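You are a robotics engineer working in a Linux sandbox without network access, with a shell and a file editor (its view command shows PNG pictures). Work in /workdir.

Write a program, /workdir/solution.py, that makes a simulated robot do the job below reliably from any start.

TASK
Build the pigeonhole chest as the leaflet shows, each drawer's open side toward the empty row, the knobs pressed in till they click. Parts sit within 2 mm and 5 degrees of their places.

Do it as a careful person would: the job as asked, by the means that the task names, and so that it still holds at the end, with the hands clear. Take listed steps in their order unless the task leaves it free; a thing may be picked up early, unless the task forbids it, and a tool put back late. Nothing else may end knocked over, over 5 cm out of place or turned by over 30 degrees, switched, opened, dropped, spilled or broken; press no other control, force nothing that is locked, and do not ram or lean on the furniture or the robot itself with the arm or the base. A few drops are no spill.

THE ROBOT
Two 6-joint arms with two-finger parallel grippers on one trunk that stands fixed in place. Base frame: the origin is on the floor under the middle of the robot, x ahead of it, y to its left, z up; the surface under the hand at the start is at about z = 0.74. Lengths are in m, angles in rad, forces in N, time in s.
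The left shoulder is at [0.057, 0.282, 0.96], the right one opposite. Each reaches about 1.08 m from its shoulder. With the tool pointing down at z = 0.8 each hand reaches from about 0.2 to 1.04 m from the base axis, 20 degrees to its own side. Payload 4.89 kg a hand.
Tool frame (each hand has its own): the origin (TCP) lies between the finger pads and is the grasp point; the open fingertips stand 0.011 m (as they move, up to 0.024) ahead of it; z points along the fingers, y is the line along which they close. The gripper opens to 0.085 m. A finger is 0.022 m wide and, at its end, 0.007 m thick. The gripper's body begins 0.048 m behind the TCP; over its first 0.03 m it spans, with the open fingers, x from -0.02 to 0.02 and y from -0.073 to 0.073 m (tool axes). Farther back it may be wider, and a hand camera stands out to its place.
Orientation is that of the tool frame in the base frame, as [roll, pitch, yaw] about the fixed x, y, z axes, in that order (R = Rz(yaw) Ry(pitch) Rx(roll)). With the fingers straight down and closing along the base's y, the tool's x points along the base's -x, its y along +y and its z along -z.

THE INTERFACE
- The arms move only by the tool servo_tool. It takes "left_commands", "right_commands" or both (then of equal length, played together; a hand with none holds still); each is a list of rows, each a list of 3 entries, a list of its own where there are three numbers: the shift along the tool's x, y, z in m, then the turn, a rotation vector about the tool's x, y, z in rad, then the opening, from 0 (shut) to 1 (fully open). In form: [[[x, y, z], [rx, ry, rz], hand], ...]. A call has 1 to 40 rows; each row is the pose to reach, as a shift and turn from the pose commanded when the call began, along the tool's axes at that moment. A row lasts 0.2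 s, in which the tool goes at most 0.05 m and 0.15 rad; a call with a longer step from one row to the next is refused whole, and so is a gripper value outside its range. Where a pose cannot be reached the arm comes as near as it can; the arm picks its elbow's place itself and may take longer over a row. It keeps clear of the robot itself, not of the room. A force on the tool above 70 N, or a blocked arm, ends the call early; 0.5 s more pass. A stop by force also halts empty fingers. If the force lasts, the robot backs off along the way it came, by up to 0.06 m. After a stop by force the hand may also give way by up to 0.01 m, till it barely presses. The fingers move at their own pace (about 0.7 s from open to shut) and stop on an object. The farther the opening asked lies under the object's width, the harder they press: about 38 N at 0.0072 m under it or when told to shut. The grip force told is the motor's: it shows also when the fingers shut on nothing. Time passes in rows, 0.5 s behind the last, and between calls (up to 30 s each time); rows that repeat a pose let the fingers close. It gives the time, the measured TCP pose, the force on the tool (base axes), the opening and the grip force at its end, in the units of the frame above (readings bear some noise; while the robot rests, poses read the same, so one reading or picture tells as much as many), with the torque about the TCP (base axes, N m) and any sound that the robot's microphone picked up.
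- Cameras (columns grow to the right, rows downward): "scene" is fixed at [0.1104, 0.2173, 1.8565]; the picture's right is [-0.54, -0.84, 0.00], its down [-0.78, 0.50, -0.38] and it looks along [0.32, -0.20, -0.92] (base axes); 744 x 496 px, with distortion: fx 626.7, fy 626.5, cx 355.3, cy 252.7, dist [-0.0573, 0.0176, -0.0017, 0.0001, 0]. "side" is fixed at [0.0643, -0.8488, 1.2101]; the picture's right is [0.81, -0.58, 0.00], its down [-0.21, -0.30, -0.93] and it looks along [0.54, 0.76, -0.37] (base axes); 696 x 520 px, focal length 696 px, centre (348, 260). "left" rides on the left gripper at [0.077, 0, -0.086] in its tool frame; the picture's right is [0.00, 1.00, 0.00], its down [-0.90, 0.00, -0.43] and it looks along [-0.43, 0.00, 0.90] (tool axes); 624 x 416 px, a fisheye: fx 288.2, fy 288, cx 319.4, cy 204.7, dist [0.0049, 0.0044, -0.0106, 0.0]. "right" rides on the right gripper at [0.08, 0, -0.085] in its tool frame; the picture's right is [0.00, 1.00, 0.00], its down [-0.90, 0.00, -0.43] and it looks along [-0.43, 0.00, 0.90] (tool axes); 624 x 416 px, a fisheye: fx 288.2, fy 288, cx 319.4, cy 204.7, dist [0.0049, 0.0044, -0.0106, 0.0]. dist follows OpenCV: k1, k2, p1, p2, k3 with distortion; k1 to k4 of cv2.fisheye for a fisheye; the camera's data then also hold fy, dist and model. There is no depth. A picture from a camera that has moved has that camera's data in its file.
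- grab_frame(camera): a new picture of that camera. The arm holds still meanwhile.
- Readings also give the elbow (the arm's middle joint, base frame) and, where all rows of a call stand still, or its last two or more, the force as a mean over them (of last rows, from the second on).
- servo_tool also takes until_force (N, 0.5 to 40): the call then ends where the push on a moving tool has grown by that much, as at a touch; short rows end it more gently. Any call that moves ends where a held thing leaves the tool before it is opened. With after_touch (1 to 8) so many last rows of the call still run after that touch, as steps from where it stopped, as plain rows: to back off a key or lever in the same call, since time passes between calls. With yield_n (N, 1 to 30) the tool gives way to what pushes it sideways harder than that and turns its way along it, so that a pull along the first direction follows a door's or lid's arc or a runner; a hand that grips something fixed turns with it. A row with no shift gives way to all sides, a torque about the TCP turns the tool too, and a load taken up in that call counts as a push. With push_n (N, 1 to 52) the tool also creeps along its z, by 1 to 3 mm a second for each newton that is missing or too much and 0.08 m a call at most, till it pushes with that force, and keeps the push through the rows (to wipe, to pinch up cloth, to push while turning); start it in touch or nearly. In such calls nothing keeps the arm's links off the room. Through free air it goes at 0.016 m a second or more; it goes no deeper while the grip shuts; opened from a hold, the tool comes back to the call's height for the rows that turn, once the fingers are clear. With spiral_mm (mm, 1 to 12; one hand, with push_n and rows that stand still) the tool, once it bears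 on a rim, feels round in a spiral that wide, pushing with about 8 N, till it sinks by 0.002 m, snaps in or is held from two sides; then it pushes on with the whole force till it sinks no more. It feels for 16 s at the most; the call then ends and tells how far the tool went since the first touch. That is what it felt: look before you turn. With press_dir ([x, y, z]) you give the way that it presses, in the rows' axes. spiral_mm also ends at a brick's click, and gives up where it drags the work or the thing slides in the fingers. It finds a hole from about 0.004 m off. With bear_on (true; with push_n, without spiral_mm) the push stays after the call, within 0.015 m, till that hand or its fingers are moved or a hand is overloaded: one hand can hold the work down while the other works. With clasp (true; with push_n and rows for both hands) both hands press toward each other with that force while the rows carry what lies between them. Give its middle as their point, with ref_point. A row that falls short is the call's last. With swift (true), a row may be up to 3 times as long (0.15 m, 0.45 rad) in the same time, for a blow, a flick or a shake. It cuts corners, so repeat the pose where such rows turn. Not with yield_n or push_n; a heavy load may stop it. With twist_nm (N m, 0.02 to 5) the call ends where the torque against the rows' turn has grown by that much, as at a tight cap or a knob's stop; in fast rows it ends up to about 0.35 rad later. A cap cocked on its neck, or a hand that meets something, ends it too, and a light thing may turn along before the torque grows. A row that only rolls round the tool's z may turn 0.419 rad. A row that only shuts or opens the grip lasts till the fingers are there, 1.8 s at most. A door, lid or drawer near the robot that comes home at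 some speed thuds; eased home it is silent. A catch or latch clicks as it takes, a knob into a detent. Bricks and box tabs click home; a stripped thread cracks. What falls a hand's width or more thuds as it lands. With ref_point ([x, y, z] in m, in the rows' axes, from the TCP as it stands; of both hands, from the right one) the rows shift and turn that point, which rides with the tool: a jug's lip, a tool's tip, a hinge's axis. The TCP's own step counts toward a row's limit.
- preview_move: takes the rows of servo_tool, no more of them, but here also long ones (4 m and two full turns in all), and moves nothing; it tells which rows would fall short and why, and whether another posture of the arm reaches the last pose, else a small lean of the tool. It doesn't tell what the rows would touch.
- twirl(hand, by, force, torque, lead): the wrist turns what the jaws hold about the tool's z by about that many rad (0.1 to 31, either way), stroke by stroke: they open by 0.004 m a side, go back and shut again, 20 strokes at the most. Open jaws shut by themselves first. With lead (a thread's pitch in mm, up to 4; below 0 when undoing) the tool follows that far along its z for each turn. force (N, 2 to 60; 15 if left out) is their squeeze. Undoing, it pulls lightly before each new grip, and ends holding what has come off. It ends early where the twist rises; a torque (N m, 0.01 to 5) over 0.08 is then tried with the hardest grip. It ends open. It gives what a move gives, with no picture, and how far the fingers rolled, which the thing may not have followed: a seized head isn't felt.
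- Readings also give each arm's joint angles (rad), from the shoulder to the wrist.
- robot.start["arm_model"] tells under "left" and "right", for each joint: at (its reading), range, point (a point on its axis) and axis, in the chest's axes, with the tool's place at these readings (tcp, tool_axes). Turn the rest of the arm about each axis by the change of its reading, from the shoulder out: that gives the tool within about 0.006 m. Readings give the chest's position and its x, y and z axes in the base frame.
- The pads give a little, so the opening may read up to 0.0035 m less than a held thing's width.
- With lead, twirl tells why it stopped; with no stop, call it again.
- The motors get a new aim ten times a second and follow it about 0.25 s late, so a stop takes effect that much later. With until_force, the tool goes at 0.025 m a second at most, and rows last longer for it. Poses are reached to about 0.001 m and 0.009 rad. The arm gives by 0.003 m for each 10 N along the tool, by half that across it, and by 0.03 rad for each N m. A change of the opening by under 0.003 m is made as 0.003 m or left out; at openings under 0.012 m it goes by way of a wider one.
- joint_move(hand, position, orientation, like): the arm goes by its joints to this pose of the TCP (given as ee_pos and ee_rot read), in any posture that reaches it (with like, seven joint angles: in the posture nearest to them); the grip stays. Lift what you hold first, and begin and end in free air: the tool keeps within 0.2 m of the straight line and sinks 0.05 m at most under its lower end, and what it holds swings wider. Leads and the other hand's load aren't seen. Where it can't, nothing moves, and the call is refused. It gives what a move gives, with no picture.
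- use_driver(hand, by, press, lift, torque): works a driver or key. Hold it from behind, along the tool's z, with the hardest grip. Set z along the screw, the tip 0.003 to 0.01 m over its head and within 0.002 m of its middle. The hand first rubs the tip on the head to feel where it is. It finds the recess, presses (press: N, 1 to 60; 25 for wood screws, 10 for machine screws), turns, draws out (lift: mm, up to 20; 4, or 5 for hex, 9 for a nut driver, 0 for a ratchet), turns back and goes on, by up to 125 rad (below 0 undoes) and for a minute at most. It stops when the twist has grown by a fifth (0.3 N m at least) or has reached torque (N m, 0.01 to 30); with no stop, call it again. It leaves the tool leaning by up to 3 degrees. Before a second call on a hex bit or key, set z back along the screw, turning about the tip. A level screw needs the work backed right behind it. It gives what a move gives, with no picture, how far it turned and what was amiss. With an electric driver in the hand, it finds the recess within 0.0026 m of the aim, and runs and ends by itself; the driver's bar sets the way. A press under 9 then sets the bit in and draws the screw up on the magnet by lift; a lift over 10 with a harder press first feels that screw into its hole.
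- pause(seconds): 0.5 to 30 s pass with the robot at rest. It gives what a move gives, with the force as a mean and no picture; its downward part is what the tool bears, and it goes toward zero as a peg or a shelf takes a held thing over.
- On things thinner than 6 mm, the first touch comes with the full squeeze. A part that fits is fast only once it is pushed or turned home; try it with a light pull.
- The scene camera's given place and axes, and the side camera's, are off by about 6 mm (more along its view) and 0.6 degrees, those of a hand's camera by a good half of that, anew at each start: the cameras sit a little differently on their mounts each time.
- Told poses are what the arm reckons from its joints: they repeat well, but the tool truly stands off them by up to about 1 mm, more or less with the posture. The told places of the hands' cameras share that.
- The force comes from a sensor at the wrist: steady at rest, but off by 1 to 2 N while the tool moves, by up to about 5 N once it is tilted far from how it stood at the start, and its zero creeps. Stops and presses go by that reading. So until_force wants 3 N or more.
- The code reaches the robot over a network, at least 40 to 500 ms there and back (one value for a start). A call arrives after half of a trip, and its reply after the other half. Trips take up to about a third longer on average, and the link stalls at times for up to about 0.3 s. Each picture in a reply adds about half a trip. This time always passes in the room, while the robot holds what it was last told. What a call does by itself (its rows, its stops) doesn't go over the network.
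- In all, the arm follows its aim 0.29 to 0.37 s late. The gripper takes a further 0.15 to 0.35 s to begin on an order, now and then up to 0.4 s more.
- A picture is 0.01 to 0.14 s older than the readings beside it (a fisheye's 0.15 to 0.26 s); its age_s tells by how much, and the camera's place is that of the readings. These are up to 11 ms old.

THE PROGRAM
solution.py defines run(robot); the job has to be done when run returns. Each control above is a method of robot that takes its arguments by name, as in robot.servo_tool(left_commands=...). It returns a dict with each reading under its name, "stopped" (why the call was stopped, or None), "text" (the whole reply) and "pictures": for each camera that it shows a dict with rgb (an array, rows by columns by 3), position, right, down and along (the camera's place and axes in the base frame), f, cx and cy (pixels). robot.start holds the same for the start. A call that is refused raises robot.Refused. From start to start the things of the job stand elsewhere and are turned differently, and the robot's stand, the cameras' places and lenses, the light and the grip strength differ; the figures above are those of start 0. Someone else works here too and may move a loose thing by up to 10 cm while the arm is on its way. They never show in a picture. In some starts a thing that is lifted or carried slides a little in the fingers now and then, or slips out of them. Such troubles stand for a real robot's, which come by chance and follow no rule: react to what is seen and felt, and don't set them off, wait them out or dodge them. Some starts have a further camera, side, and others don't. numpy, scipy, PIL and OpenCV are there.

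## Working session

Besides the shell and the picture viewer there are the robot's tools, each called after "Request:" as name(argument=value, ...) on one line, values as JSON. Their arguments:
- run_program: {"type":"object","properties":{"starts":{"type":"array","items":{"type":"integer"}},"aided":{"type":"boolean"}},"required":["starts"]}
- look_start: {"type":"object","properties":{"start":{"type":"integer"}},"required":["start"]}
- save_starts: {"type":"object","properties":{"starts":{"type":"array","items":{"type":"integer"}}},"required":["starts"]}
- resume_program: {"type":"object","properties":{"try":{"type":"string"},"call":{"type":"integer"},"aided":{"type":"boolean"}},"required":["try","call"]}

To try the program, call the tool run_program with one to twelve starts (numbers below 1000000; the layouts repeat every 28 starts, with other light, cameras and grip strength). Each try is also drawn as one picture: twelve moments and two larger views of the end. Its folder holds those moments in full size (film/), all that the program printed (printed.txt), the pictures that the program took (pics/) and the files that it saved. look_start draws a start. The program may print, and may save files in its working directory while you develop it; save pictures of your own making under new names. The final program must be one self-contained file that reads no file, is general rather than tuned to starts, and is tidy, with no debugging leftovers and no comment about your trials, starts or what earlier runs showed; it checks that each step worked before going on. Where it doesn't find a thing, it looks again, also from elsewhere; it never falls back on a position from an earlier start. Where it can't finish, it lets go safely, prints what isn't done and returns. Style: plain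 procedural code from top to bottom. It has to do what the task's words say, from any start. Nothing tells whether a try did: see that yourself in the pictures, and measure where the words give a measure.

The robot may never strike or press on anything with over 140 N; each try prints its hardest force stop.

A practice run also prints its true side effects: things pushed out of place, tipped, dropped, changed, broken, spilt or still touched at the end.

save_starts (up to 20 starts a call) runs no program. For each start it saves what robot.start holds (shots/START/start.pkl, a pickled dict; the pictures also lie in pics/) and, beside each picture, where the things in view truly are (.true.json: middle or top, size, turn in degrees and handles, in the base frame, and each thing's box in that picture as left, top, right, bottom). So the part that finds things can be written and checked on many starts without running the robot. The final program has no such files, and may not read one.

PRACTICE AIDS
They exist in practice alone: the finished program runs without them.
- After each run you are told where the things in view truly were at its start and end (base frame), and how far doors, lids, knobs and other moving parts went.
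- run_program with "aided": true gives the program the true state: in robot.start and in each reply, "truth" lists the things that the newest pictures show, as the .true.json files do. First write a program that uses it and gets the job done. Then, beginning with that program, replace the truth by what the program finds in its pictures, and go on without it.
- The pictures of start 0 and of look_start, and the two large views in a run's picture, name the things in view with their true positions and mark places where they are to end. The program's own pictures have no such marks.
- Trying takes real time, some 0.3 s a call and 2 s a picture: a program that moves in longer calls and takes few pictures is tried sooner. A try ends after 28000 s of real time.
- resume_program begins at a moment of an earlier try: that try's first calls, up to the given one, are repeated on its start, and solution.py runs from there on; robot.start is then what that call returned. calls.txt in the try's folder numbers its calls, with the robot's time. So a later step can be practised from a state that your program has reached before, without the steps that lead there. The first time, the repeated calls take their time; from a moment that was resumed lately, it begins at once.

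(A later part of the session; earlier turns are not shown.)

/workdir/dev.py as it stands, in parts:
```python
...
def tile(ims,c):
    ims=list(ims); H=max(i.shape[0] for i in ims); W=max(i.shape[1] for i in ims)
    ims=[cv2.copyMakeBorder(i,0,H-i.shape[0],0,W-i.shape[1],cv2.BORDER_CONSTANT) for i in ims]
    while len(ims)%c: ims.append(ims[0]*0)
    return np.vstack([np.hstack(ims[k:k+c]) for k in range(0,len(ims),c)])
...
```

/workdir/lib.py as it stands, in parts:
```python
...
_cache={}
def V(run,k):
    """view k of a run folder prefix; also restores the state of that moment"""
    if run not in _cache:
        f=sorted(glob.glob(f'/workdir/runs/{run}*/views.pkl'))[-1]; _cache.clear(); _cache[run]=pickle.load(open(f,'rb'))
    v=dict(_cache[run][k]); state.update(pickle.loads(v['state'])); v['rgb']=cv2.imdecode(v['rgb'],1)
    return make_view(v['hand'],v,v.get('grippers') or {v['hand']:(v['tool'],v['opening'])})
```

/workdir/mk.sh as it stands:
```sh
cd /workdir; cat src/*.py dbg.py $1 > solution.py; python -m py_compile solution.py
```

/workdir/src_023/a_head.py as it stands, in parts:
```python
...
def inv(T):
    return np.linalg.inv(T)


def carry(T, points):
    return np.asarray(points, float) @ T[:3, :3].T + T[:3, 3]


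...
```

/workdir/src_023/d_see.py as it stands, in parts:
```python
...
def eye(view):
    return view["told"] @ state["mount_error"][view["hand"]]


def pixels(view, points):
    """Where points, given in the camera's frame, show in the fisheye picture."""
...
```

Request:
run_program(starts=[0,1,2,3,5,6,8,9,10,11,12,13], aided=true)

```text
start 0: the program ran to its end; ended at 3386 s after 905 calls; force stops 0; side effects: none; picture: runs/024_start0/film.png
truly, at the start (base frame, m): pigeonhole case middle [0.596, 0.06, 0.782], turned -89.0 degrees; slotted shelf middle [0.56, 0.32, 0.781], turned -90.0 degrees; slotted shelf middle [0.6, 0.32, 0.781], turned -90.0 degrees; slotted upright middle [0.64, 0.32, 0.781], turned -90.0 degrees; slotted upright middle [0.68, 0.32, 0.781], turned -90.0 degrees; small drawer middle [0.636, -0.28, 0.775], turned -167.0 degrees; small drawer middle [0.547, -0.129, 0.775], turned -122.0 degrees; small drawer middle [0.445, -0.122, 0.775], turned -35.0 degrees; small drawer middle [0.673, -0.124, 0.775], turned 108.0 degrees; small drawer middle [0.537, -0.316, 0.775], turned -178.0 degrees; small drawer middle [0.717, -0.413, 0.775], turned 95.0 degrees; edge strip middle [0.45, 0.085, 0.745], turned -96.0 degrees; edge strip middle [0.441, -0.3, 0.745], turned -89.0 degrees; maple knob middle [0.384, 0.161, 0.75], turned -52.0 degrees; maple knob middle [0.509, 0.426, 0.75], turned -63.0 degrees; maple knob middle [0.396, 0.217, 0.75], turned -83.0 degrees
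truly, at the end (base frame, m): pigeonhole case middle [0.596, 0.059, 0.782], turned -89.0 degrees; slotted shelf middle [0.624, 0.06, 0.781], turned 91.0 degrees; slotted shelf middle [0.567, 0.059, 0.781], turned 91.0 degrees; slotted upright middle [0.596, 0.028, 0.781], turned -179.0 degrees; slotted upright middle [0.595, 0.091, 0.781], turned -179.0 degrees; small drawer middle [0.651, 0.06, 0.781], turned -89.0 degrees; small drawer middle [0.595, 0.121, 0.781], turned -89.0 degrees; small drawer middle [0.614, -0.019, 0.84], turned -92.0 degrees; small drawer middle [0.596, 0.059, 0.781], turned -89.0 degrees; small drawer middle [0.652, -0.002, 0.781], turned -89.0 degrees; small drawer middle [0.651, 0.122, 0.781], turned -89.0 degrees; edge strip middle [0.506, 0.058, 0.821], turned -90.0 degrees; edge strip middle [0.686, 0.061, 0.821], turned -89.0 degrees; maple knob middle [0.384, 0.161, 0.75], turned -52.0 degrees; maple knob middle [0.509, 0.426, 0.75], turned -63.0 degrees; maple knob middle [0.396, 0.217, 0.75], turned -83.0 degrees
Not finished: a drawer could not be fitted. Still to fit: 1 x drawer, 6 x knob.

start 1: the program ran to its end; ended at 1464 s after 449 calls; force stops 0; side effects: none; picture: runs/024_start1/film.png
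truly, at the start (base frame, m): pigeonhole case middle [0.675, -0.05, 0.782], turned -90.0 degrees; slotted shelf middle [0.66, 0.22, 0.781], turned -90.0 degrees; slotted shelf middle [0.7, 0.22, 0.781], turned -90.0 degrees; slotted upright middle [0.74, 0.22, 0.781], turned -90.0 degrees; slotted upright middle [0.78, 0.22, 0.781], turned -90.0 degrees; small drawer middle [0.587, -0.239, 0.775], turned 32.0 degrees; small drawer middle [0.578, -0.374, 0.775], turned 86.0 degrees; small drawer middle [0.63, -0.484, 0.775], turned -141.0 degrees; small drawer middle [0.697, -0.389, 0.775], turned -11.0 degrees; small drawer middle [0.745, -0.506, 0.775], turned -17.0 degrees; small drawer middle [0.745, -0.235, 0.775], turned -82.0 degrees; edge strip middle [0.458, 0.084, 0.745], turned 88.0 degrees; edge strip middle [0.501, -0.281, 0.745], turned -82.0 degrees; maple knob middle [0.617, 0.192, 0.75], turned 124.0 degrees; maple knob middle [0.522, -0.132, 0.75], turned 3.0 degrees; maple knob middle [0.54, 0.099, 0.75], turned 35.0 degrees
truly, at the end (base frame, m): pigeonhole case middle [0.675, -0.05, 0.782], turned -90.0 degrees; slotted shelf middle [0.703, -0.05, 0.781], turned -90.0 degrees; slotted shelf middle [0.646, -0.05, 0.781], turned -90.0 degrees; slotted upright middle [0.674, -0.081, 0.781], turned 0.0 degrees; slotted upright middle [0.674, -0.02, 0.781], turned 0.0 degrees; small drawer middle [0.552, -0.184, 0.764], turned 37.0 degrees; small drawer middle [0.672, -0.112, 0.841], turned -167.0 degrees; small drawer middle [0.51, -0.369, 0.764], turned 42.0 degrees; small drawer middle [0.67, -0.398, 0.775], turned 87.0 degrees; small drawer middle [0.776, -0.345, 0.764], turned -35.0 degrees; small drawer middle [0.73, 0.011, 0.781],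 turned -90.0 degrees; edge strip middle [0.765, -0.05, 0.821], turned 90.0 degrees; edge strip middle [0.585, -0.051, 0.821], turned -90.0 degrees; maple knob middle [0.617, 0.192, 0.75], turned 124.0 degrees; maple knob middle [0.522, -0.132, 0.75], turned 3.0 degrees; maple knob middle [0.54, 0.099, 0.75], turned 35.0 degrees
Not finished: a drawer could not be fitted. Still to fit: 5 x drawer, 6 x knob.

start 2: the program ran to its end; ended at 2183 s after 666 calls; force stops 0; side effects: none; picture: runs/024_start2/film.png
truly, at the start (base frame, m): pigeonhole case middle [0.525, 0.05, 0.782], turned -90.0 degrees; slotted shelf middle [0.51, 0.32, 0.781], turned -90.0 degrees; slotted shelf middle [0.55, 0.32, 0.781], turned -90.0 degrees; slotted upright middle [0.59, 0.32, 0.781], turned -90.0 degrees; slotted upright middle [0.63, 0.32, 0.781], turned -90.0 degrees; small drawer middle [0.65, -0.246, 0.775], turned 164.0 degrees; small drawer middle [0.361, -0.047, 0.775], turned -13.0 degrees; small drawer middle [0.492, -0.412, 0.775], turned -134.0 degrees; small drawer middle [0.538, -0.133, 0.775], turned 158.0 degrees; small drawer middle [0.432, -0.186, 0.775], turned -90.0 degrees; small drawer middle [0.651, -0.434, 0.775], turned 159.0 degrees; edge strip middle [0.379, 0.128, 0.745], turned -100.0 degrees; edge strip middle [0.387, -0.362, 0.745], turned -72.0 degrees; maple knob middle [0.459, 0.497, 0.75], turned -163.0 degrees; maple knob middle [0.583, 0.44, 0.75], turned 5.0 degrees; maple knob middle [0.35, 0.33, 0.75], turned 40.0 degrees
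truly, at the end (base frame, m): pigeonhole case middle [0.525, 0.049, 0.782], turned -90.0 degrees; slotted shelf middle [0.553, 0.049, 0.781], turned 90.0 degrees; slotted shelf middle [0.497, 0.049, 0.781], turned 90.0 degrees; slotted upright middle [0.525, 0.08, 0.781], turned -180.0 degrees; slotted upright middle [0.525, 0.018, 0.781], turned -180.0 degrees; small drawer middle [0.525, 0.111, 0.781], turned -90.0 degrees; small drawer middle [0.546, -0.005, 0.84], turned -72.0 degrees; small drawer middle [0.581, 0.049, 0.781], turned -90.0 degrees; small drawer middle [0.581, -0.013, 0.781], turned -90.0 degrees; small drawer middle [0.581, 0.111, 0.781], turned -90.0 degrees; small drawer middle [0.525, 0.049, 0.781], turned -90.0 degrees; edge strip middle [0.435, 0.049, 0.821], turned -90.0 degrees; edge strip middle [0.615, 0.049, 0.821], turned 90.0 degrees; maple knob middle [0.459, 0.497, 0.75], turned -163.0 degrees; maple knob middle [0.583, 0.44, 0.75], turned 5.0 degrees; maple knob middle [0.35, 0.33, 0.75], turned 40.0 degrees
Not finished: a drawer could not be fitted. Still to fit: 1 x drawer, 6 x knob.

start 3: the program ran to its end; ended at 1670 s after 409 calls; force stops 0; side effects: none; picture: runs/024_start3/film.png
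truly, at the start (base frame, m): pigeonhole case middle [0.675, -0.05, 0.782], turned -90.0 degrees; slotted shelf middle [0.66, 0.22, 0.781], turned -90.0 degrees; slotted shelf middle [0.7, 0.22, 0.781], turned -90.0 degrees; slotted upright middle [0.74, 0.22, 0.781], turned -90.0 degrees; slotted upright middle [0.78, 0.22, 0.781], turned -90.0 degrees; small drawer middle [0.785, -0.296, 0.775], turned 88.0 degrees; small drawer middle [0.611, -0.328, 0.775], turned -6.0 degrees; small drawer middle [0.59, -0.535, 0.775], turned 96.0 degrees; small drawer middle [0.884, -0.412, 0.775], turned -39.0 degrees; small drawer middle [0.637, -0.43, 0.775], turned 122.0 degrees; small drawer middle [0.686, -0.55, 0.775], turned -10.0 degrees; edge strip middle [0.54, -0.049, 0.745], turned -94.0 degrees; edge strip middle [0.642, -0.222, 0.745], turned -3.0 degrees; maple knob middle [0.488, -0.052, 0.75], turned 87.0 degrees; maple knob middle [0.772, 0.086, 0.75], turned 162.0 degrees; maple knob middle [0.649, 0.094, 0.75], turned 80.0 degrees
truly, at the end (base frame, m): pigeonhole case middle [0.675, -0.05, 0.782], turned -90.0 degrees; slotted shelf middle [0.703, -0.051, 0.781], turned -90.0 degrees; slotted shelf middle [0.647, -0.051, 0.781], turned -90.0 degrees; slotted upright middle [0.675, -0.082, 0.781], turned 0.0 degrees; slotted upright middle [0.675, -0.019, 0.781], turned 0.0 degrees; small drawer middle [0.785, -0.296, 0.775], turned 88.0 degrees; small drawer middle [0.611, -0.328, 0.775], turned -6.0 degrees; small drawer middle [0.59, -0.535, 0.775], turned 96.0 degrees; small drawer middle [0.884, -0.412, 0.775], turned -39.0 degrees; small drawer middle [0.637, -0.43, 0.775], turned 122.0 degrees; small drawer middle [0.686, -0.55, 0.775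], turned -10.0 degrees; edge strip middle [0.764, -0.05, 0.821], turned -90.0 degrees; edge strip middle [0.664, -0.172, 0.745], turned 0.0 degrees; maple knob middle [0.488, -0.052, 0.75], turned 87.0 degrees; maple knob middle [0.772, 0.086, 0.75], turned 162.0 degrees; maple knob middle [0.649, 0.094, 0.75], turned 80.0 degrees
Not finished: a strip could not be fitted. Still to fit: 1 x strip, 6 x drawer, 6 x knob.

start 5: the program ran to its end; ended at 2094 s after 515 calls; force stops 0; side effects: none; picture: runs/024_start5/film.png
truly, at the start (base frame, m): pigeonhole case middle [0.568, 0.058, 0.782], turned -90.0 degrees; slotted shelf middle [0.56, 0.32, 0.781], turned -90.0 degrees; slotted shelf middle [0.6, 0.32, 0.781], turned -90.0 degrees; slotted upright middle [0.64, 0.32, 0.781], turned -90.0 degrees; slotted upright middle [0.68, 0.32, 0.781], turned -90.0 degrees; small drawer middle [0.613, -0.16, 0.775], turned -161.0 degrees; small drawer middle [0.445, -0.455, 0.775], turned -75.0 degrees; small drawer middle [0.494, -0.153, 0.775], turned -98.0 degrees; small drawer middle [0.544, -0.267, 0.775], turned -146.0 degrees; small drawer middle [0.733, -0.234, 0.775], turned -33.0 degrees; small drawer middle [0.596, -0.37, 0.775], turned -151.0 degrees; edge strip middle [0.362, 0.077, 0.745], turned -86.0 degrees; edge strip middle [0.411, -0.158, 0.745], turned -74.0 degrees; maple knob middle [0.434, 0.162, 0.75], turned 98.0 degrees; maple knob middle [0.639, 0.205, 0.75], turned 125.0 degrees; maple knob middle [0.423, 0.006, 0.75], turned -37.0 degrees
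truly, at the end (base frame, m): pigeonhole case middle [0.568, 0.058, 0.782], turned -90.0 degrees; slotted shelf middle [0.596, 0.058, 0.781], turned 90.0 degrees; slotted shelf middle [0.54, 0.058, 0.781], turned 90.0 degrees; slotted upright middle [0.567, 0.027, 0.781], turned 180.0 degrees; slotted upright middle [0.568, 0.089, 0.781], turned -180.0 degrees; small drawer middle [0.613, -0.16, 0.775], turned -161.0 degrees; small drawer middle [0.445, -0.455, 0.775], turned -75.0 degrees; small drawer middle [0.494, -0.153, 0.775], turned -98.0 degrees; small drawer middle [0.544, -0.267, 0.775], turned -146.0 degrees; small drawer middle [0.733, -0.234, 0.775], turned -33.0 degrees; small drawer middle [0.596, -0.37, 0.775], turned -151.0 degrees; edge strip middle [0.551, 0.066, 0.821], turned -89.0 degrees; edge strip middle [0.394, -0.133, 0.749], turned -90.0 degrees; maple knob middle [0.434, 0.162, 0.75], turned 98.0 degrees; maple knob middle [0.639, 0.205, 0.75], turned 125.0 degrees; maple knob middle [0.423, 0.006, 0.75], turned -37.0 degrees
Not finished: a strip could not be fitted. Still to fit: 2 x strip, 6 x drawer, 6 x knob.

start 6: the program ran to its end; ended at 3628 s after 1092 calls; force stops 0; side effects: none; picture: runs/024_start6/film.png
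truly, at the start (base frame, m): pigeonhole case middle [0.575, 0.0, 0.782], turned -90.0 degrees; slotted shelf middle [0.56, 0.27, 0.781], turned -90.0 degrees; slotted shelf middle [0.6, 0.27, 0.781], turned -90.0 degrees; slotted upright middle [0.64, 0.27, 0.781], turned -90.0 degrees; slotted upright middle [0.68, 0.27, 0.781], turned -90.0 degrees; small drawer middle [0.555, -0.202, 0.775], turned -145.0 degrees; small drawer middle [0.694, -0.402, 0.775], turned -162.0 degrees; small drawer middle [0.595, -0.293, 0.775], turned 42.0 degrees; small drawer middle [0.493, -0.302, 0.775], turned -111.0 degrees; small drawer middle [0.496, -0.435, 0.775], turned -153.0 degrees; small drawer middle [0.677, -0.168, 0.775], turned -12.0 degrees; edge strip middle [0.378, -0.185, 0.745], turned 82.0 degrees; edge strip middle [0.432, -0.353, 0.745], turned 91.0 degrees; maple knob middle [0.663, 0.142, 0.75], turned 10.0 degrees; maple knob middle [0.44, 0.366, 0.75], turned -145.0 degrees; maple knob middle [0.427, 0.415, 0.75], turned -109.0 degrees
truly, at the end (base frame, m): pigeonhole case middle [0.575, -0.002, 0.782], turned -90.0 degrees; slotted shelf middle [0.603, -0.002, 0.781], turned -90.0 degrees; slotted shelf middle [0.547, -0.001, 0.781], turned -90.0 degrees; slotted upright middle [0.575, 0.029, 0.781], turned 0.0 degrees; slotted upright middle [0.574, -0.033, 0.781], turned 0.0 degrees; small drawer middle [0.63, -0.064, 0.781], turned -90.0 degrees; small drawer middle [0.576, 0.061, 0.781], turned -90.0 degrees; small drawer middle [0.574, -0.063, 0.781], turned -90.0 degrees; small drawer middle [0.632, 0.06, 0.781], turned -90.0 degrees; small drawer middle [0.631, -0.002, 0.781], turned -91.0 degrees; small drawer middle [0.575, -0.002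, 0.781], turned -90.0 degrees; edge strip middle [0.665, -0.002, 0.821], turned 90.0 degrees; edge strip middle [0.485, -0.002, 0.821], turned -90.0 degrees; maple knob middle [0.63, -0.064, 0.823], turned 127.0 degrees; maple knob middle [0.454, 0.282, 0.763], turned -134.0 degrees; maple knob middle [0.648, 0.252, 0.779], turned -87.0 degrees
Not finished: a knob could not be fitted. Still to fit: 2 x knob.

start 8: the program ran to its end; ended at 1940 s after 523 calls; force stops 0; side effects: none; picture: runs/024_start8/film.png
truly, at the start (base frame, m): pigeonhole case middle [0.583, 0.093, 0.782], turned -90.0 degrees; slotted shelf middle [0.56, 0.37, 0.781], turned -90.0 degrees; slotted shelf middle [0.6, 0.37, 0.781], turned -90.0 degrees; slotted upright middle [0.64, 0.37, 0.781], turned -90.0 degrees; slotted upright middle [0.68, 0.37, 0.781], turned -90.0 degrees; small drawer middle [0.752, -0.258, 0.775], turned 18.0 degrees; small drawer middle [0.49, -0.069, 0.775], turned 170.0 degrees; small drawer middle [0.707, -0.161, 0.775], turned -23.0 degrees; small drawer middle [0.604, -0.064, 0.775], turned 160.0 degrees; small drawer middle [0.536, -0.158, 0.775], turned -173.0 degrees; small drawer middle [0.746, -0.366, 0.775], turned -171.0 degrees; edge strip middle [0.442, 0.165, 0.745], turned -89.0 degrees; edge strip middle [0.46, -0.309, 0.745], turned -52.0 degrees; maple knob middle [0.49, 0.536, 0.75], turned 20.0 degrees; maple knob middle [0.604, 0.539, 0.75], turned 163.0 degrees; maple knob middle [0.523, 0.262, 0.75], turned -107.0 degrees
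truly, at the end (base frame, m): pigeonhole case middle [0.582, 0.092, 0.782], turned -90.0 degrees; slotted shelf middle [0.61, 0.092, 0.781], turned 90.0 degrees; slotted shelf middle [0.554, 0.092, 0.781], turned 90.0 degrees; slotted upright middle [0.583, 0.123, 0.781], turned 180.0 degrees; slotted upright middle [0.582, 0.061, 0.781], turned 180.0 degrees; small drawer middle [0.752, -0.258, 0.775], turned 18.0 degrees; small drawer middle [0.49, -0.069, 0.775], turned 170.0 degrees; small drawer middle [0.707, -0.161, 0.775], turned -23.0 degrees; small drawer middle [0.604, -0.064, 0.775], turned 160.0 degrees; small drawer middle [0.536, -0.158, 0.775], turned -173.0 degrees; small drawer middle [0.746, -0.366, 0.775], turned -171.0 degrees; edge strip middle [0.527, 0.142, 0.821], turned -91.0 degrees; edge strip middle [0.588, -0.067, 0.816], turned 32.0 degrees; maple knob middle [0.49, 0.536, 0.75], turned 20.0 degrees; maple knob middle [0.604, 0.539, 0.75], turned 163.0 degrees; maple knob middle [0.523, 0.262, 0.75], turned -107.0 degrees
Not finished: a strip could not be fitted. Still to fit: 2 x strip, 6 x drawer, 6 x knob.

start 9: the program ran to its end; ended at 1910 s after 536 calls; force stops 0; side effects: none; picture: runs/024_start9/film.png
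truly, at the start (base frame, m): pigeonhole case middle [0.69, -0.081, 0.782], turned -83.0 degrees; slotted shelf middle [0.66, 0.17, 0.781], turned -90.0 degrees; slotted shelf middle [0.7, 0.17, 0.781], turned -90.0 degrees; slotted upright middle [0.74, 0.17, 0.781], turned -90.0 degrees; slotted upright middle [0.78, 0.17, 0.781], turned -90.0 degrees; small drawer middle [0.799, -0.417, 0.775], turned -94.0 degrees; small drawer middle [0.56, -0.548, 0.775], turned 135.0 degrees; small drawer middle [0.765, -0.623, 0.775], turned 143.0 degrees; small drawer middle [0.668, -0.272, 0.775], turned 12.0 degrees; small drawer middle [0.677, -0.421, 0.775], turned -105.0 degrees; small drawer middle [0.561, -0.252, 0.775], turned 89.0 degrees; edge strip middle [0.531, -0.039, 0.745], turned -78.0 degrees; edge strip middle [0.488, -0.326, 0.745], turned -96.0 degrees; maple knob middle [0.679, 0.344, 0.75], turned 120.0 degrees; maple knob middle [0.609, 0.068, 0.75], turned 3.0 degrees; maple knob middle [0.54, 0.348, 0.75], turned -32.0 degrees
truly, at the end (base frame, m): pigeonhole case middle [0.69, -0.082, 0.782], turned -83.0 degrees; slotted shelf middle [0.718, -0.079, 0.781], turned -83.0 degrees; slotted shelf middle [0.662, -0.086, 0.781], turned -83.0 degrees; slotted upright middle [0.693, -0.113, 0.781], turned 7.0 degrees; slotted upright middle [0.686, -0.051, 0.781], turned 7.0 degrees; small drawer middle [0.799, -0.417, 0.775], turned -94.0 degrees; small drawer middle [0.56, -0.548, 0.775], turned 135.0 degrees; small drawer middle [0.765, -0.623, 0.775], turned 143.0 degrees; small drawer middle [0.721, -0.3, 0.775], turned 90.0 degrees; small drawer middle [0.677, -0.421, 0.775], turned -105.0 degrees; small drawer middle [0.539, -0.33,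 0.775], turned 90.0 degrees; edge strip middle [0.52, -0.084, 0.749], turned -93.0 degrees; edge strip middle [0.779, -0.071, 0.821], turned -83.0 degrees; maple knob middle [0.679, 0.344, 0.75], turned 120.0 degrees; maple knob middle [0.609, 0.068, 0.75], turned 3.0 degrees; maple knob middle [0.54, 0.348, 0.75], turned -32.0 degrees
Not finished: a strip could not be fitted. Still to fit: 1 x strip, 6 x drawer, 6 x knob.

start 10: the program ran to its end; ended at 3215 s after 978 calls; force stops 0; side effects: none; picture: runs/024_start10/film.png
truly, at the start (base frame, m): pigeonhole case middle [0.676, 0.07, 0.782], turned -93.0 degrees; slotted shelf middle [0.66, 0.37, 0.781], turned -90.0 degrees; slotted shelf middle [0.7, 0.37, 0.781], turned -90.0 degrees; slotted upright middle [0.74, 0.37, 0.781], turned -90.0 degrees; slotted upright middle [0.78, 0.37, 0.781], turned -90.0 degrees; small drawer middle [0.664, -0.108, 0.775], turned -76.0 degrees; small drawer middle [0.861, -0.205, 0.775], turned -18.0 degrees; small drawer middle [0.708, -0.248, 0.775], turned 9.0 degrees; small drawer middle [0.85, -0.287, 0.775], turned -64.0 degrees; small drawer middle [0.588, -0.224, 0.775], turned 91.0 degrees; small drawer middle [0.757, -0.378, 0.775], turned -33.0 degrees; edge strip middle [0.502, 0.1, 0.745], turned -116.0 degrees; edge strip middle [0.505, -0.259, 0.745], turned -73.0 degrees; maple knob middle [0.832, 0.366, 0.75], turned 96.0 degrees; maple knob middle [0.612, 0.259, 0.75], turned 154.0 degrees; maple knob middle [0.521, 0.466, 0.75], turned 156.0 degrees
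truly, at the end (base frame, m): pigeonhole case middle [0.677, 0.07, 0.782], turned -93.0 degrees; slotted shelf middle [0.705, 0.069, 0.781], turned 87.0 degrees; slotted shelf middle [0.649, 0.071, 0.781], turned 87.0 degrees; slotted upright middle [0.676, 0.039, 0.781], turned 177.0 degrees; slotted upright middle [0.678, 0.101, 0.781], turned 177.0 degrees; small drawer middle [0.73, 0.005, 0.781], turned -93.0 degrees; small drawer middle [0.681, 0.132, 0.781], turned -93.0 degrees; small drawer middle [0.674, 0.008, 0.781], turned -93.0 degrees; small drawer middle [0.733, 0.067, 0.781], turned -93.0 degrees; small drawer middle [0.736, 0.129, 0.781], turned -93.0 degrees; small drawer middle [0.677, 0.07, 0.781], turned -93.0 degrees; edge strip middle [0.767, 0.066, 0.821], turned -93.0 degrees; edge strip middle [0.587, 0.074, 0.821], turned 87.0 degrees; maple knob middle [0.681, 0.132, 0.823], turned 103.0 degrees; maple knob middle [0.73, 0.005, 0.823], turned 142.0 degrees; maple knob middle [0.622, 0.339, 0.754], turned 95.0 degrees
Not finished: a knob could not be fitted. Still to fit: 2 x knob.

start 11: the program ran to its end; ended at 1710 s after 446 calls; force stops 1, the hardest at 88 N; side effects: none; picture: runs/024_start11/film.png
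truly, at the start (base frame, m): pigeonhole case middle [0.71, -0.019, 0.782], turned -96.0 degrees; slotted shelf middle [0.66, 0.27, 0.781], turned -90.0 degrees; slotted shelf middle [0.7, 0.27, 0.781], turned -90.0 degrees; slotted upright middle [0.74, 0.27, 0.781], turned -90.0 degrees; slotted upright middle [0.78, 0.27, 0.781], turned -90.0 degrees; small drawer middle [0.786, -0.245, 0.775], turned 157.0 degrees; small drawer middle [0.56, -0.189, 0.775], turned -80.0 degrees; small drawer middle [0.624, -0.43, 0.775], turned -76.0 degrees; small drawer middle [0.687, -0.197, 0.775], turned 73.0 degrees; small drawer middle [0.854, -0.409, 0.775], turned -144.0 degrees; small drawer middle [0.59, -0.343, 0.775], turned -119.0 degrees; edge strip middle [0.486, -0.002, 0.745], turned -91.0 degrees; edge strip middle [0.492, -0.407, 0.745], turned 102.0 degrees; maple knob middle [0.743, 0.419, 0.75], turned 62.0 degrees; maple knob middle [0.497, 0.144, 0.75], turned 8.0 degrees; maple knob middle [0.64, 0.14, 0.75], turned -157.0 degrees
truly, at the end (base frame, m): pigeonhole case middle [0.71, -0.019, 0.782], turned -96.0 degrees; slotted shelf middle [0.738, -0.022, 0.781], turned -96.0 degrees; slotted shelf middle [0.682, -0.016, 0.781], turned -96.0 degrees; slotted upright middle [0.707, -0.05, 0.781], turned -6.0 degrees; slotted upright middle [0.714, 0.011, 0.781], turned -6.0 degrees; small drawer middle [0.786, -0.245, 0.775], turned 157.0 degrees; small drawer middle [0.56, -0.189, 0.775], turned -80.0 degrees; small drawer middle [0.624, -0.43, 0.775], turned -76.0 degrees; small drawer middle [0.687, -0.197, 0.775], turned 73.0 degrees; small drawer middle [0.854, -0.409, 0.775], turned -144.0 degrees; small drawer middle [0.592, -0.343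, 0.775], turned -119.0 degrees; edge strip middle [0.652, -0.016, 0.821], turned -92.0 degrees; edge strip middle [0.535, -0.335, 0.749], turned 110.0 degrees; maple knob middle [0.743, 0.419, 0.75], turned 62.0 degrees; maple knob middle [0.497, 0.144, 0.75], turned 8.0 degrees; maple knob middle [0.64, 0.14, 0.75], turned -157.0 degrees
Not finished: a strip could not be fitted. Still to fit: 2 x strip, 6 x drawer, 6 x knob.

start 12: the program ran to its end; ended at 1334 s after 359 calls; force stops 0; side effects: none; picture: runs/024_start12/film.png
truly, at the start (base frame, m): pigeonhole case middle [0.695, -0.012, 0.782], turned -89.0 degrees; slotted shelf middle [0.66, 0.27, 0.781], turned -90.0 degrees; slotted shelf middle [0.7, 0.27, 0.781], turned -90.0 degrees; slotted upright middle [0.74, 0.27, 0.781], turned -90.0 degrees; slotted upright middle [0.78, 0.27, 0.781], turned -90.0 degrees; small drawer middle [0.672, -0.385, 0.775], turned 179.0 degrees; small drawer middle [0.582, -0.199, 0.775], turned 176.0 degrees; small drawer middle [0.647, -0.297, 0.775], turned 51.0 degrees; small drawer middle [0.753, -0.191, 0.775], turned -73.0 degrees; small drawer middle [0.908, -0.346, 0.775], turned 27.0 degrees; small drawer middle [0.649, -0.474, 0.775], turned -121.0 degrees; edge strip middle [0.56, 0.045, 0.745], turned -87.0 degrees; edge strip middle [0.516, -0.329, 0.745], turned -93.0 degrees; maple knob middle [0.695, 0.145, 0.75], turned 26.0 degrees; maple knob middle [0.75, 0.389, 0.75], turned 84.0 degrees; maple knob middle [0.502, 0.107, 0.75], turned 43.0 degrees
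truly, at the end (base frame, m): pigeonhole case middle [0.695, -0.012, 0.782], turned -89.0 degrees; slotted shelf middle [0.723, -0.012, 0.781], turned -89.0 degrees; slotted shelf middle [0.667, -0.013, 0.781], turned -89.0 degrees; slotted upright middle [0.695, -0.044, 0.781], turned 1.0 degrees; slotted upright middle [0.694, 0.018, 0.781], turned 1.0 degrees; small drawer middle [0.672, -0.385, 0.775], turned 179.0 degrees; small drawer middle [0.582, -0.199, 0.775], turned 176.0 degrees; small drawer middle [0.647, -0.297, 0.775], turned 51.0 degrees; small drawer middle [0.753, -0.191, 0.775], turned -73.0 degrees; small drawer middle [0.908, -0.346, 0.775], turned 27.0 degrees; small drawer middle [0.649, -0.474, 0.775], turned -121.0 degrees; edge strip middle [0.577, 0.019, 0.745], turned -89.0 degrees; edge strip middle [0.785, -0.011, 0.821], turned 91.0 degrees; maple knob middle [0.695, 0.145, 0.75], turned 26.0 degrees; maple knob middle [0.75, 0.389, 0.75], turned 84.0 degrees; maple knob middle [0.54, -0.382, 0.75], turned 149.0 degrees
Not finished: a strip could not be fitted. Still to fit: 1 x strip, 6 x drawer, 6 x knob.

start 13: the program ran to its end; ended at 2895 s after 883 calls; force stops 0; side effects: none; picture: runs/024_start13/film.png
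truly, at the start (base frame, m): pigeonhole case middle [0.675, -0.05, 0.782], turned -90.0 degrees; slotted shelf middle [0.66, 0.22, 0.781], turned -90.0 degrees; slotted shelf middle [0.7, 0.22, 0.781], turned -90.0 degrees; slotted upright middle [0.74, 0.22, 0.781], turned -90.0 degrees; slotted upright middle [0.78, 0.22, 0.781], turned -90.0 degrees; small drawer middle [0.505, -0.08, 0.775], turned 71.0 degrees; small drawer middle [0.607, -0.294, 0.775], turned 38.0 degrees; small drawer middle [0.628, -0.393, 0.775], turned 45.0 degrees; small drawer middle [0.732, -0.221, 0.775], turned -169.0 degrees; small drawer middle [0.723, -0.445, 0.775], turned 153.0 degrees; small drawer middle [0.882, -0.36, 0.775], turned 11.0 degrees; edge strip middle [0.687, 0.093, 0.745], turned -1.0 degrees; edge strip middle [0.545, -0.295, 0.745], turned -90.0 degrees; maple knob middle [0.827, 0.217, 0.75], turned 146.0 degrees; maple knob middle [0.621, 0.212, 0.756], turned -24.0 degrees; maple knob middle [0.501, 0.157, 0.75], turned -113.0 degrees
truly, at the end (base frame, m): pigeonhole case middle [0.675, -0.05, 0.782], turned -90.0 degrees; slotted shelf middle [0.703, -0.05, 0.781], turned -90.0 degrees; slotted shelf middle [0.647, -0.05, 0.781], turned -90.0 degrees; slotted upright middle [0.675, -0.081, 0.781], turned 0.0 degrees; slotted upright middle [0.675, -0.019, 0.781], turned 0.0 degrees; small drawer middle [0.731, -0.05, 0.781], turned -90.0 degrees; small drawer middle [0.675, -0.112, 0.781], turned -90.0 degrees; small drawer middle [0.73, 0.012, 0.781], turned -90.0 degrees; small drawer middle [0.675, 0.012, 0.781], turned -90.0 degrees; small drawer middle [0.731, -0.112, 0.781], turned -90.0 degrees; small drawer middle [0.675, -0.05, 0.781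], turned -90.0 degrees; edge strip middle [0.585, -0.05, 0.821], turned -90.0 degrees; edge strip middle [0.766, -0.05, 0.821], turned -90.0 degrees; maple knob middle [1.138, 0.493, 0.75], turned 9.0 degrees; maple knob middle [0.731, -0.05, 0.823], turned 124.0 degrees; maple knob middle [0.675, -0.112, 0.823], turned 79.0 degrees
Not finished: a knob could not be fitted. Still to fit: 2 x knob.
```

```bash
cd /workdir; sh mk.sh; for d in runs/024_start*; do echo "== $d"; grep -E "DROPPED|PLAN|MISHAP|GIVEUP|DONE|CRASH|relocate|drag|HALT" $d/log.txt | awk '/DROPPED/{printf "\n%s %s DROP %s row %s %s%s%s from %s%s ::", $1,$2,$4,$5,$6,","$7,","$8,$10,","$11; next} /slipped/{next} /PLAN/{printf " P%s",substr($4,1,1);next} /relocate/{printf " R%s%s",substr($4,1,1),($5=="on"?"("$7")":"");next} /drag/{printf " G";next} /MISHAP/{printf " m:%s_%s",$5,$NF;next} {printf " %s",$3}' | cut -c1-260; echo; done
```

```text
== runs/024_start0
 Ps Ps Pu Pu Ps G Ps Pd
617 v69 DROP drawer row 3 [0.55,-0.13,0.93] from [0.55,-0.13 :: Pd
686 v74 DROP drawer row 3 [0.44,-0.12,0.93] from [0.44,-0.12 :: Pd Pd
841 v87 DROP drawer row 15 [0.66,-0.04,0.93] from [0.67,-0.12 :: Pd Pd m:part_was Pd Rd(side) Pd Rd(back) Rd(back) Pd
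1353 v127 DROP drawer row 23 [0.55,-0.01,0.93] from [0.45,-0.18 :: m:drawer_before Rd(back) m:part_was Rd(back)
1742 v163 DROP drawer row on its,back,4 from -0.12,0.93] :: Rd(back) Pd Rd m:part_was m:drawer_before m:such_sight m:is_fingers m:such_sight Rd m:part_was m:drawer_before m:such_sight m:is_fingers m:is_fingers m:drawer_before m:drawer_before m:such_sight m:dra

== runs/024_start1
 Ps Ps Pu Pu Ps
402 v48 DROP strip row 5 [0.49,0.07,0.93] from [0.46,0.08 :: Ps Ps Pd
607 v67 DROP drawer row 24 [0.69,-0.11,0.93] from [0.58,-0.37 :: Pd
673 v72 DROP drawer row 7 [0.66,-0.33,0.93] from [0.63,-0.48 :: Pd m:drawer_before Pd
845 v89 DROP drawer row 8 [0.71,-0.26,0.93] from [0.70,-0.39 :: Pd
915 v94 DROP drawer row 6 [0.74,-0.39,0.93] from [0.74,-0.51 :: m:drawer_before Rd(back)
1097 v110 DROP drawer row on its,back,15 from -0.38,0.93] :: Rd(back) Pd
1201 v117 DROP drawer row 15 [0.69,-0.34,0.93] from [0.67,-0.50 :: m:drawer_before Rd(back) Pd
1413 v136 DROP drawer row 8 [0.67,-0.39,0.93] from [0.66,-0.45 :: GIVEUP

== runs/024_start10
 Ps Ps Pu Pu Ps Ps
474 v57 DROP strip row 16 [0.55,-0.11,0.93] from [0.50,-0.26 :: Ps
529 v61 DROP strip row 3 [0.50,-0.11,0.89] from [0.50,-0.11 :: Ps Pd Pd Pd Pd
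918 v123 DROP drawer row 6 [0.74,-0.26,0.93] from [0.76,-0.38 :: Pd Rd Pd
1083 v138 DROP drawer row 15 [0.65,-0.15,0.93] from [0.63,-0.30 :: Rd(side)
1147 v142 DROP drawer row on its,side,14 from -0.15,0.93] :: m:drawer_before Rd(back) HALT Rd(back) Rd(side)
1417 v164 DROP drawer row on its,side,8 from -0.23,0.93] :: m:drawer_before Rd(back) Pd Rd(back) Pd Pk
1840 v208 DROP knob row 11 [0.61,0.33,0.85] from [0.52,0.47 :: Pk
1899 v212 DROP knob row 12 [0.55,0.25,0.83] from [0.46,0.31 :: Pk Rk
2029 v223 DROP knob row 13 [0.78,0.53,0.83] from [0.78,0.49 :: Pk Rk Pk Rk Pk m:is_fingers m:is_fingers m:is_fingers m:is_fingers m:is_fingers m:is_fingers m:is_fingers m:is_fingers m:is_fingers m:is_fingers m:is_fingers m:is_fingers m:is_fingers m:is_fingers 

== runs/024_start11
 Ps Ps Pu Pu Ps HALT Ps
471 v56 DROP strip row 7 [0.60,-0.01,0.93] from [0.49,-0.00 :: Ps
534 v60 DROP strip row 9 [0.55,-0.33,0.93] from [0.49,-0.41 :: Ps m:part_was Ps m:part_was Ps m:part_was Ps m:fingers_part Ps m:fingers_part Ps m:part_was Ps m:part_was Ps m:fingers_part m:is_fingers Ps m:fingers_part Ps HALT m:arm_there GIVEUP

== runs/024_start12
 Ps Ps Pu Pu Ps Ps
486 v55 DROP strip row 5 [0.58,0.11,0.93] from [0.56,0.04 :: Ps
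544 v59 DROP strip row 5 [0.59,0.10,0.93] from [0.57,0.03 :: Rk Rk m:is_fingers m:is_fingers m:is_fingers m:is_fingers m:is_fingers m:is_fingers m:is_fingers m:is_fingers m:is_fingers m:is_fingers GIVEUP

== runs/024_start13
 Ps Ps Pu Pu Ps G G Ps Pd Pd Pd
759 v93 DROP drawer row 18 [0.69,-0.16,0.93] from [0.61,-0.29 :: Pd Pd Pd Rd(back) Pd
1075 v124 DROP drawer row 10 [0.64,-0.23,0.93] from [0.63,-0.27 :: Pd Pk
1255 v144 DROP knob row 10 [0.66,0.08,0.89] from [0.59,0.33 :: Pk Rk
1392 v155 DROP knob row 6 [0.85,0.24,0.83] from [0.83,0.21 :: Rk Pk
1486 v161 DROP knob row 3 [0.89,0.31,0.83] from [0.90,0.33 :: Pk HALT Pk
1674 v177 DROP knob row 8 [0.81,0.16,0.89] from [0.84,0.23 :: Rk Pk Rk Pk Rk Pk Rk
2061 v212 DROP knob row 10 [0.87,0.25,0.86] from [0.83,0.07 :: m:is_fingers m:is_fingers m:is_fingers m:is_fingers m:is_fingers m:is_fingers m:is_fingers m:is_fingers m:is_fingers m:is_fingers m:is_fingers m:is_fingers m:is_fingers GIVEUP

== runs/024_start2
 Ps Ps Pu Pu Ps Ps Pd Pd Pd m:part_was Pd Pd Pd Pd
1051 v134 DROP drawer row 11 [0.46,-0.03,0.93] from [0.36,-0.05 :: Rk Rk m:is_fingers m:such_sight m:is_fingers m:such_sight m:such_sight m:is_fingers m:such_sight m:such_sight m:such_sight m:is_fingers GIVEUP

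== runs/024_start3
 Ps Ps Pu Pu G Ps HALT
523 v58 DROP strip row 15 [0.74,-0.10,0.93] from [0.66,-0.23 :: G Ps m:is_fingers m:is_fingers m:is_fingers m:is_fingers m:is_fingers m:is_fingers m:is_fingers m:is_fingers m:is_fingers m:is_fingers m:is_fingers m:is_fingers m:is_fingers m:is_fingers GIVEUP

== runs/024_start5
 Ps Ps Pu Pu Ps
485 v50 DROP strip row 9 [0.55,0.06,0.93] from [0.36,0.07 :: Ps
554 v54 DROP strip row 5 [0.43,-0.09,0.93] from [0.41,-0.16 :: Ps m:fingers_part Ps m:part_was Ps m:fingers_part Ps m:fingers_part Ps m:fingers_part G m:such_sight Ps m:fingers_part Ps m:fingers_part Ps m:part_was Ps m:fingers_part Ps m:fingers_part GIVEUP

== runs/024_start6
 Ps Ps Pu Pu Ps Ps
483 v59 DROP strip row 3 [0.43,-0.38,0.89] from [0.43,-0.35 :: Ps Pd Pd Pd
746 v87 DROP drawer row 12 [0.61,-0.20,0.93] from [0.60,-0.29 :: Pd Pd Pd Rd(side) m:fingers_part Rd(back) Pd
1095 v124 DROP drawer row 4 [0.68,-0.30,0.93] from [0.69,-0.33 :: Pd Pk
1263 v144 DROP knob row 18 [0.57,0.18,0.86] from [0.43,0.42 :: Rk
1328 v148 DROP knob row 15 [0.49,0.32,0.83] from [0.42,0.12 :: Rk Pk
1417 v154 DROP knob row 10 [0.53,0.30,0.85] from [0.44,0.48 :: Pk
1543 v166 DROP knob row 4 [0.57,0.47,0.83] from [0.55,0.57 :: Rk Rk Pk
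1678 v174 DROP knob row 16 [0.66,0.22,0.85] from [0.84,0.33 :: Rk Pk Rk Pk Rk Pk m:such_sight Pk m:such_sight m:such_sight m:is_fingers Rk m:part_was m:is_fingers Rk m:part_was m:is_fingers m:is_fingers Rk m:part_was Rk m:part_was m:is_fingers m:is_fingers m:i

== runs/024_start8
 Ps Ps Pu Pu Ps
452 v56 DROP strip row 18 [0.59,-0.06,0.93] from [0.46,-0.31 :: Ps m:fingers_part Ps m:fingers_part Ps m:fingers_part Ps
762 v80 DROP strip row 3 [0.44,0.23,0.89] from [0.44,0.16 :: Ps
834 v84 DROP strip row 6 [0.51,0.22,0.93] from [0.44,0.17 :: Ps m:part_was Ps m:fingers_part Ps m:fingers_part Ps m:fingers_part Ps m:part_was Ps m:fingers_part Ps m:fingers_part Ps m:fingers_part GIVEUP

== runs/024_start9
 Ps Ps Pu Pu Ps Ps
467 v59 DROP strip row 5 [0.54,0.01,0.93] from [0.53,-0.04 :: Ps
533 v63 DROP strip row 5 [0.56,0.02,0.93] from [0.55,-0.04 :: Ps m:part_was Ps m:part_was Ps m:fingers_part Ps m:fingers_part Ps m:part_was Ps m:part_was Ps m:fingers_part Ps m:part_was Rd Rd m:is_fingers Ps m:part_was GIVEUP
```

```bash
cd /workdir && for s in 11 3 10 13; do echo == $s; grep -B6 -A4 HALT runs/024_start$s/log.txt | grep -v TRUTH | cut -c1-210 | head -26; done
```

```text
== 11
 365 v51 down upright 32.25 [-0.30 1.20 -0.80]
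 378 v51 down upright -0.053 [0.00 0.50 -0.10]
 398 v51 PRESSED upright 0 -0.963 
 399 v51 PLAN strip right [0.49 -0.00 0.74 -0.00 -0.00 1.54] [-0.00 0.00 0.03 0.00 3.14 0.00]
 411 v52 hover strip 0.8748 0.8748 1 [-0.4 0.9 0.1 -0.0 -0.3 -1.8]
 418 v52 closed 0.018 27.6 [0.30 -0.30 -0.20]
 418 v52 HALT  stopped in row 4 (right hand): the held thing left the tool; the commanded pose is now the measured one
 419 v52 MISHAP the part slipped out of the fingers
 424 v53 find case 0.7071 [0.7 0.3 -0.7 2.3 4.0 3.4]
 431 v55 stock strip 2 1.00(494,-407) 0.91(488,-2)
 431 v55 stock drawer 6 0.88(591,-343) 0.82(624,-430) 0.80(855,-409) 0.80(786,-245) 0.76(559,-189) 0.72(687,-197)
--
1559 v158 stock drawer 6 0.96(855,-408) 0.94(625,-430) 0.86(786,-245) 0.82(593,-343) 0.72(687,-197) 0.66(560,-188) 0.37(750,-803)
1559 v158 stock knob 6 0.92(490,143) 0.85(615,205) 0.82(557,112) 0.79(653,406) 0.73(740,412) 0.62(649,143)
1623 v166 stock strip 2 0.50(1038,-608) 0.43(803,-871) 0.37(442,-280)
1623 v166 stock drawer 6 0.94(560,-188) 0.93(625,-429) 0.88(855,-408) 0.83(786,-244) 0.80(687,-196) 0.73(593,-343) 0.37(622,321)
1623 v166 stock knob 6 1.00(490,144) 1.00(616,205) 0.98(557,111) 0.89(654,407) 0.85(649,144) 0.82(740,412)
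1623 v166 PLAN strip right [0.80 -0.87 0.74 0.00 0.00 -1.58] [-0.00 0.00 0.03 0.00 3.14 0.00]
1623 v166 HALT  stopped in row 31 (right hand): the force on the tool passed its limit at 88 N (the readings are from after the stop); the commanded pose is now the measured one
1661 v166 MISHAP the arm did not get there
1667 v167 find case 0.65 [0.0 0.4 -0.8 3.0 1.3 -0.5]
1678 v169 stock strip 2 0.65(951,-617) 0.40(697,-976)
1678 v169 stock drawer 6 0.94(560,-188) 0.93(625,-429) 0.88(855,-408) 0.83(786,-244) 0.76(687,-197) 0.73(593,-343) 0.46 front(762,-903) 0.39 back(686,-1013)
== 3
 466 v55 drag right [-0.00 -0.00 0.03 -2.22 2.22 0.00] [23.1 -9.6 0.0 -0.0 -0.0 -0.0]
 490 v56 hover strip 0.9545 0.9545 1 [1.1 1.0 0.1 -0.2 0.0 3.8]
 506 v57 stock strip 2 0.94(663,-233) 0.91(540,-49)
 506 v57 PLAN strip right [0.66 -0.23 0.74 0.00 0.00 -0.05] [-0.00 0.00 0.03 0.00 3.14 0.00]
 511 v58 hover strip 0.9501 0.9501 1 [-0.1 0.2 -0.1 -0.0 -0.1 -0.2]
 519 v58 closed 0.018 25.6 [0.10 0.40 0.40]
 521 v58 HALT  stopped in row 5 (right hand): the held thing left the tool; the commanded pose is now the measured one
 523 v58 DROPPED strip 15 [0.74 -0.10 0.93] from [0.66 -0.23 0.74] case [0.67 -0.05 0.74]
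 526 v58 MISHAP the part slipped out of the fingers
== 10
1211 v149 stock knob 6 0.97(783,489) 0.83(615,303) 0.78(523,473) 0.76(620,255) 0.70(833,357)
1277 v157 stock drawer 2 0.88 back(698,-84) 0.79 side(775,-222) 0.53 back(657,314) 0.40(800,-499)
1277 v157 stock knob 6 1.00(833,358) 0.99(783,490) 0.90(616,305) 0.90(524,474) 0.80(463,308) 0.76(620,256)
1277 v157 relocate drawer on its back right [0.70 -0.08 0.74 0.00 0.00 -0.08] [-0.00 -0.00 0.04 -2.22 2.22 0.00] [0.66 -0.15 0.74 0.00 0.00 3.14]
1311 v158 hover drawer on its back 0.5433 0.489 1 [0.1 -0.7 -0.2 0.7 0.1 4.7]
1318 v158 closed 0.0699 27 [-0.70 -0.20 -0.30]
1319 v158 HALT  stopped in row 1 (right hand): the held thing left the tool; the commanded pose is now the measured one
1320 v158 MISHAP the part slipped out of the fingers
1324 v159 find case 0.627 [0.1 -0.4 0.1 7.5 -2.5 -0.4]
1333 v161 stock drawer 2 0.70 back(707,-81) 0.67 side(776,-221)
1333 v161 stock knob 6 1.00(833,358) 0.99(783,490) 0.90(616,305) 0.90(524,474) 0.80(463,308) 0.75(620,256)
== 13
1489 v161 MISHAP the part slipped out of the fingers
1494 v162 find case 0.6513 [-0.0 -0.4 0.5 9.9 3.7 0.1]
1503 v164 stock knob 5 1.00(860,335) 0.98(616,207) 0.85(810,22) 0.84(771,92) 0.74(493,173)
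1503 v164 PLAN knob left [0.86 0.34 0.75 -0.23 0.20 1.77] [-0.01 0.00 0.02 2.85 -0.00 1.32]
1540 v165 hover knob 0.6503 0.9775 1 [0.2 -0.3 0.1 -14.0 7.7 11.0]
1546 v165 closed 0.0195 30.3 [-0.30 0.40 -0.30]
1548 v165 HALT  stopped in row 6 (left hand): the held thing left the tool; the commanded pose is now the measured one
1548 v165 SOUND ['heard: thud']
1550 v165 MISHAP the part slipped out of the fingers
1553 v166 find case 0.6407 [0.0 0.1 0.3 11.5 3.0 0.0]
1564 v168 stock knob 5 0.98(616,207) 0.85(810,22) 0.85(771,92) 0.76(840,232) 0.74(493,173)
```

```bash
cd /workdir && cat > t34.py <<'E'
from lib import *
CASES=[('024_start6',(0.454,0.282,0.763),0.05),('024_start6',(0.648,0.252,0.779),0.05),('024_start10',(0.622,0.339,0.754),0.05),('024_start9',(0.52,-0.084,0.749),0.13),('024_start5',(0.551,0.066,0.821),0.14),('024_start0',(0.614,-0.019,0.84),0.1)]
ims=[]
for run,c,r in CASES:
    c=np.array(c); V(run,0); L=_cache[run] if False else __import__('lib')._cache[run]
    n=len(L); sc=[]
    for k in range(n-45,n):
        v=L[k]; p=carry(inv(v['told']),c[None])[0]; d=np.linalg.norm(p)
        if p[2]/d>0.8 and p[1]<0.1*d: sc.append((d,k))
    sc.sort(); ks=[sc[0][1],sc[min(len(sc)-1,4)][1]] if sc else []
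    print(run,n,[(k,round(d,2)) for d,k in sc[:8]])
    for k in ks:
        v=V(run,k); p=carry(inv(eye(v)),c[None]); uv=pixels(v,p)[0]; s=int(r/np.linalg.norm(p)*v['f'])
        im=cv2.getRectSubPix(v['rgb'][...,::-1].copy(),(2*s,2*s),tuple(map(float,uv))); im=cv2.resize(im,(320,320),interpolation=cv2.INTER_CUBIC)
        cv2.putText(im,run[9:]+':'+str(k),(5,20),0,0.7,(0,255,255),2); ims.append(im)
cv2.imwrite('v/a.png',tile(ims,4))
E
python t34.py
```

```text
024_start6 371 [(353, np.float64(0.37)), (331, np.float64(0.37)), (342, np.float64(0.37)), (364, np.float64(0.37)), (363, np.float64(0.39)), (330, np.float64(0.39))]
024_start6 371 [(344, np.float64(0.31)), (366, np.float64(0.31)), (333, np.float64(0.31)), (354, np.float64(0.37)), (332, np.float64(0.37)), (365, np.float64(0.37)), (364, np.float64(0.4)), (342, np.float64(0.4))]
024_start10 328 [(323, np.float64(0.28)), (309, np.float64(0.28)), (307, np.float64(0.28)), (306, np.float64(0.28)), (292, np.float64(0.28)), (293, np.float64(0.28)), (313, np.float64(0.28)), (324, np.float64(0.28))]
024_start9 198 [(186, np.float64(0.17)), (159, np.float64(0.17)), (189, np.float64(0.28)), (161, np.float64(0.28)), (188, np.float64(0.28)), (162, np.float64(0.28)), (194, np.float64(0.35)), (182, np.float64(0.36))]
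024_start5 189 [(178, np.float64(0.24)), (154, np.float64(0.24)), (166, np.float64(0.24)), (181, np.float64(0.3)), (169, np.float64(0.3))]
024_start0 330 [(287, np.float64(0.2)), (320, np.float64(0.21)), (286, np.float64(0.23)), (319, np.float64(0.23)), (309, np.float64(0.24)), (298, np.float64(0.24)), (317, np.float64(0.26)), (314, np.float64(0.3))]
```

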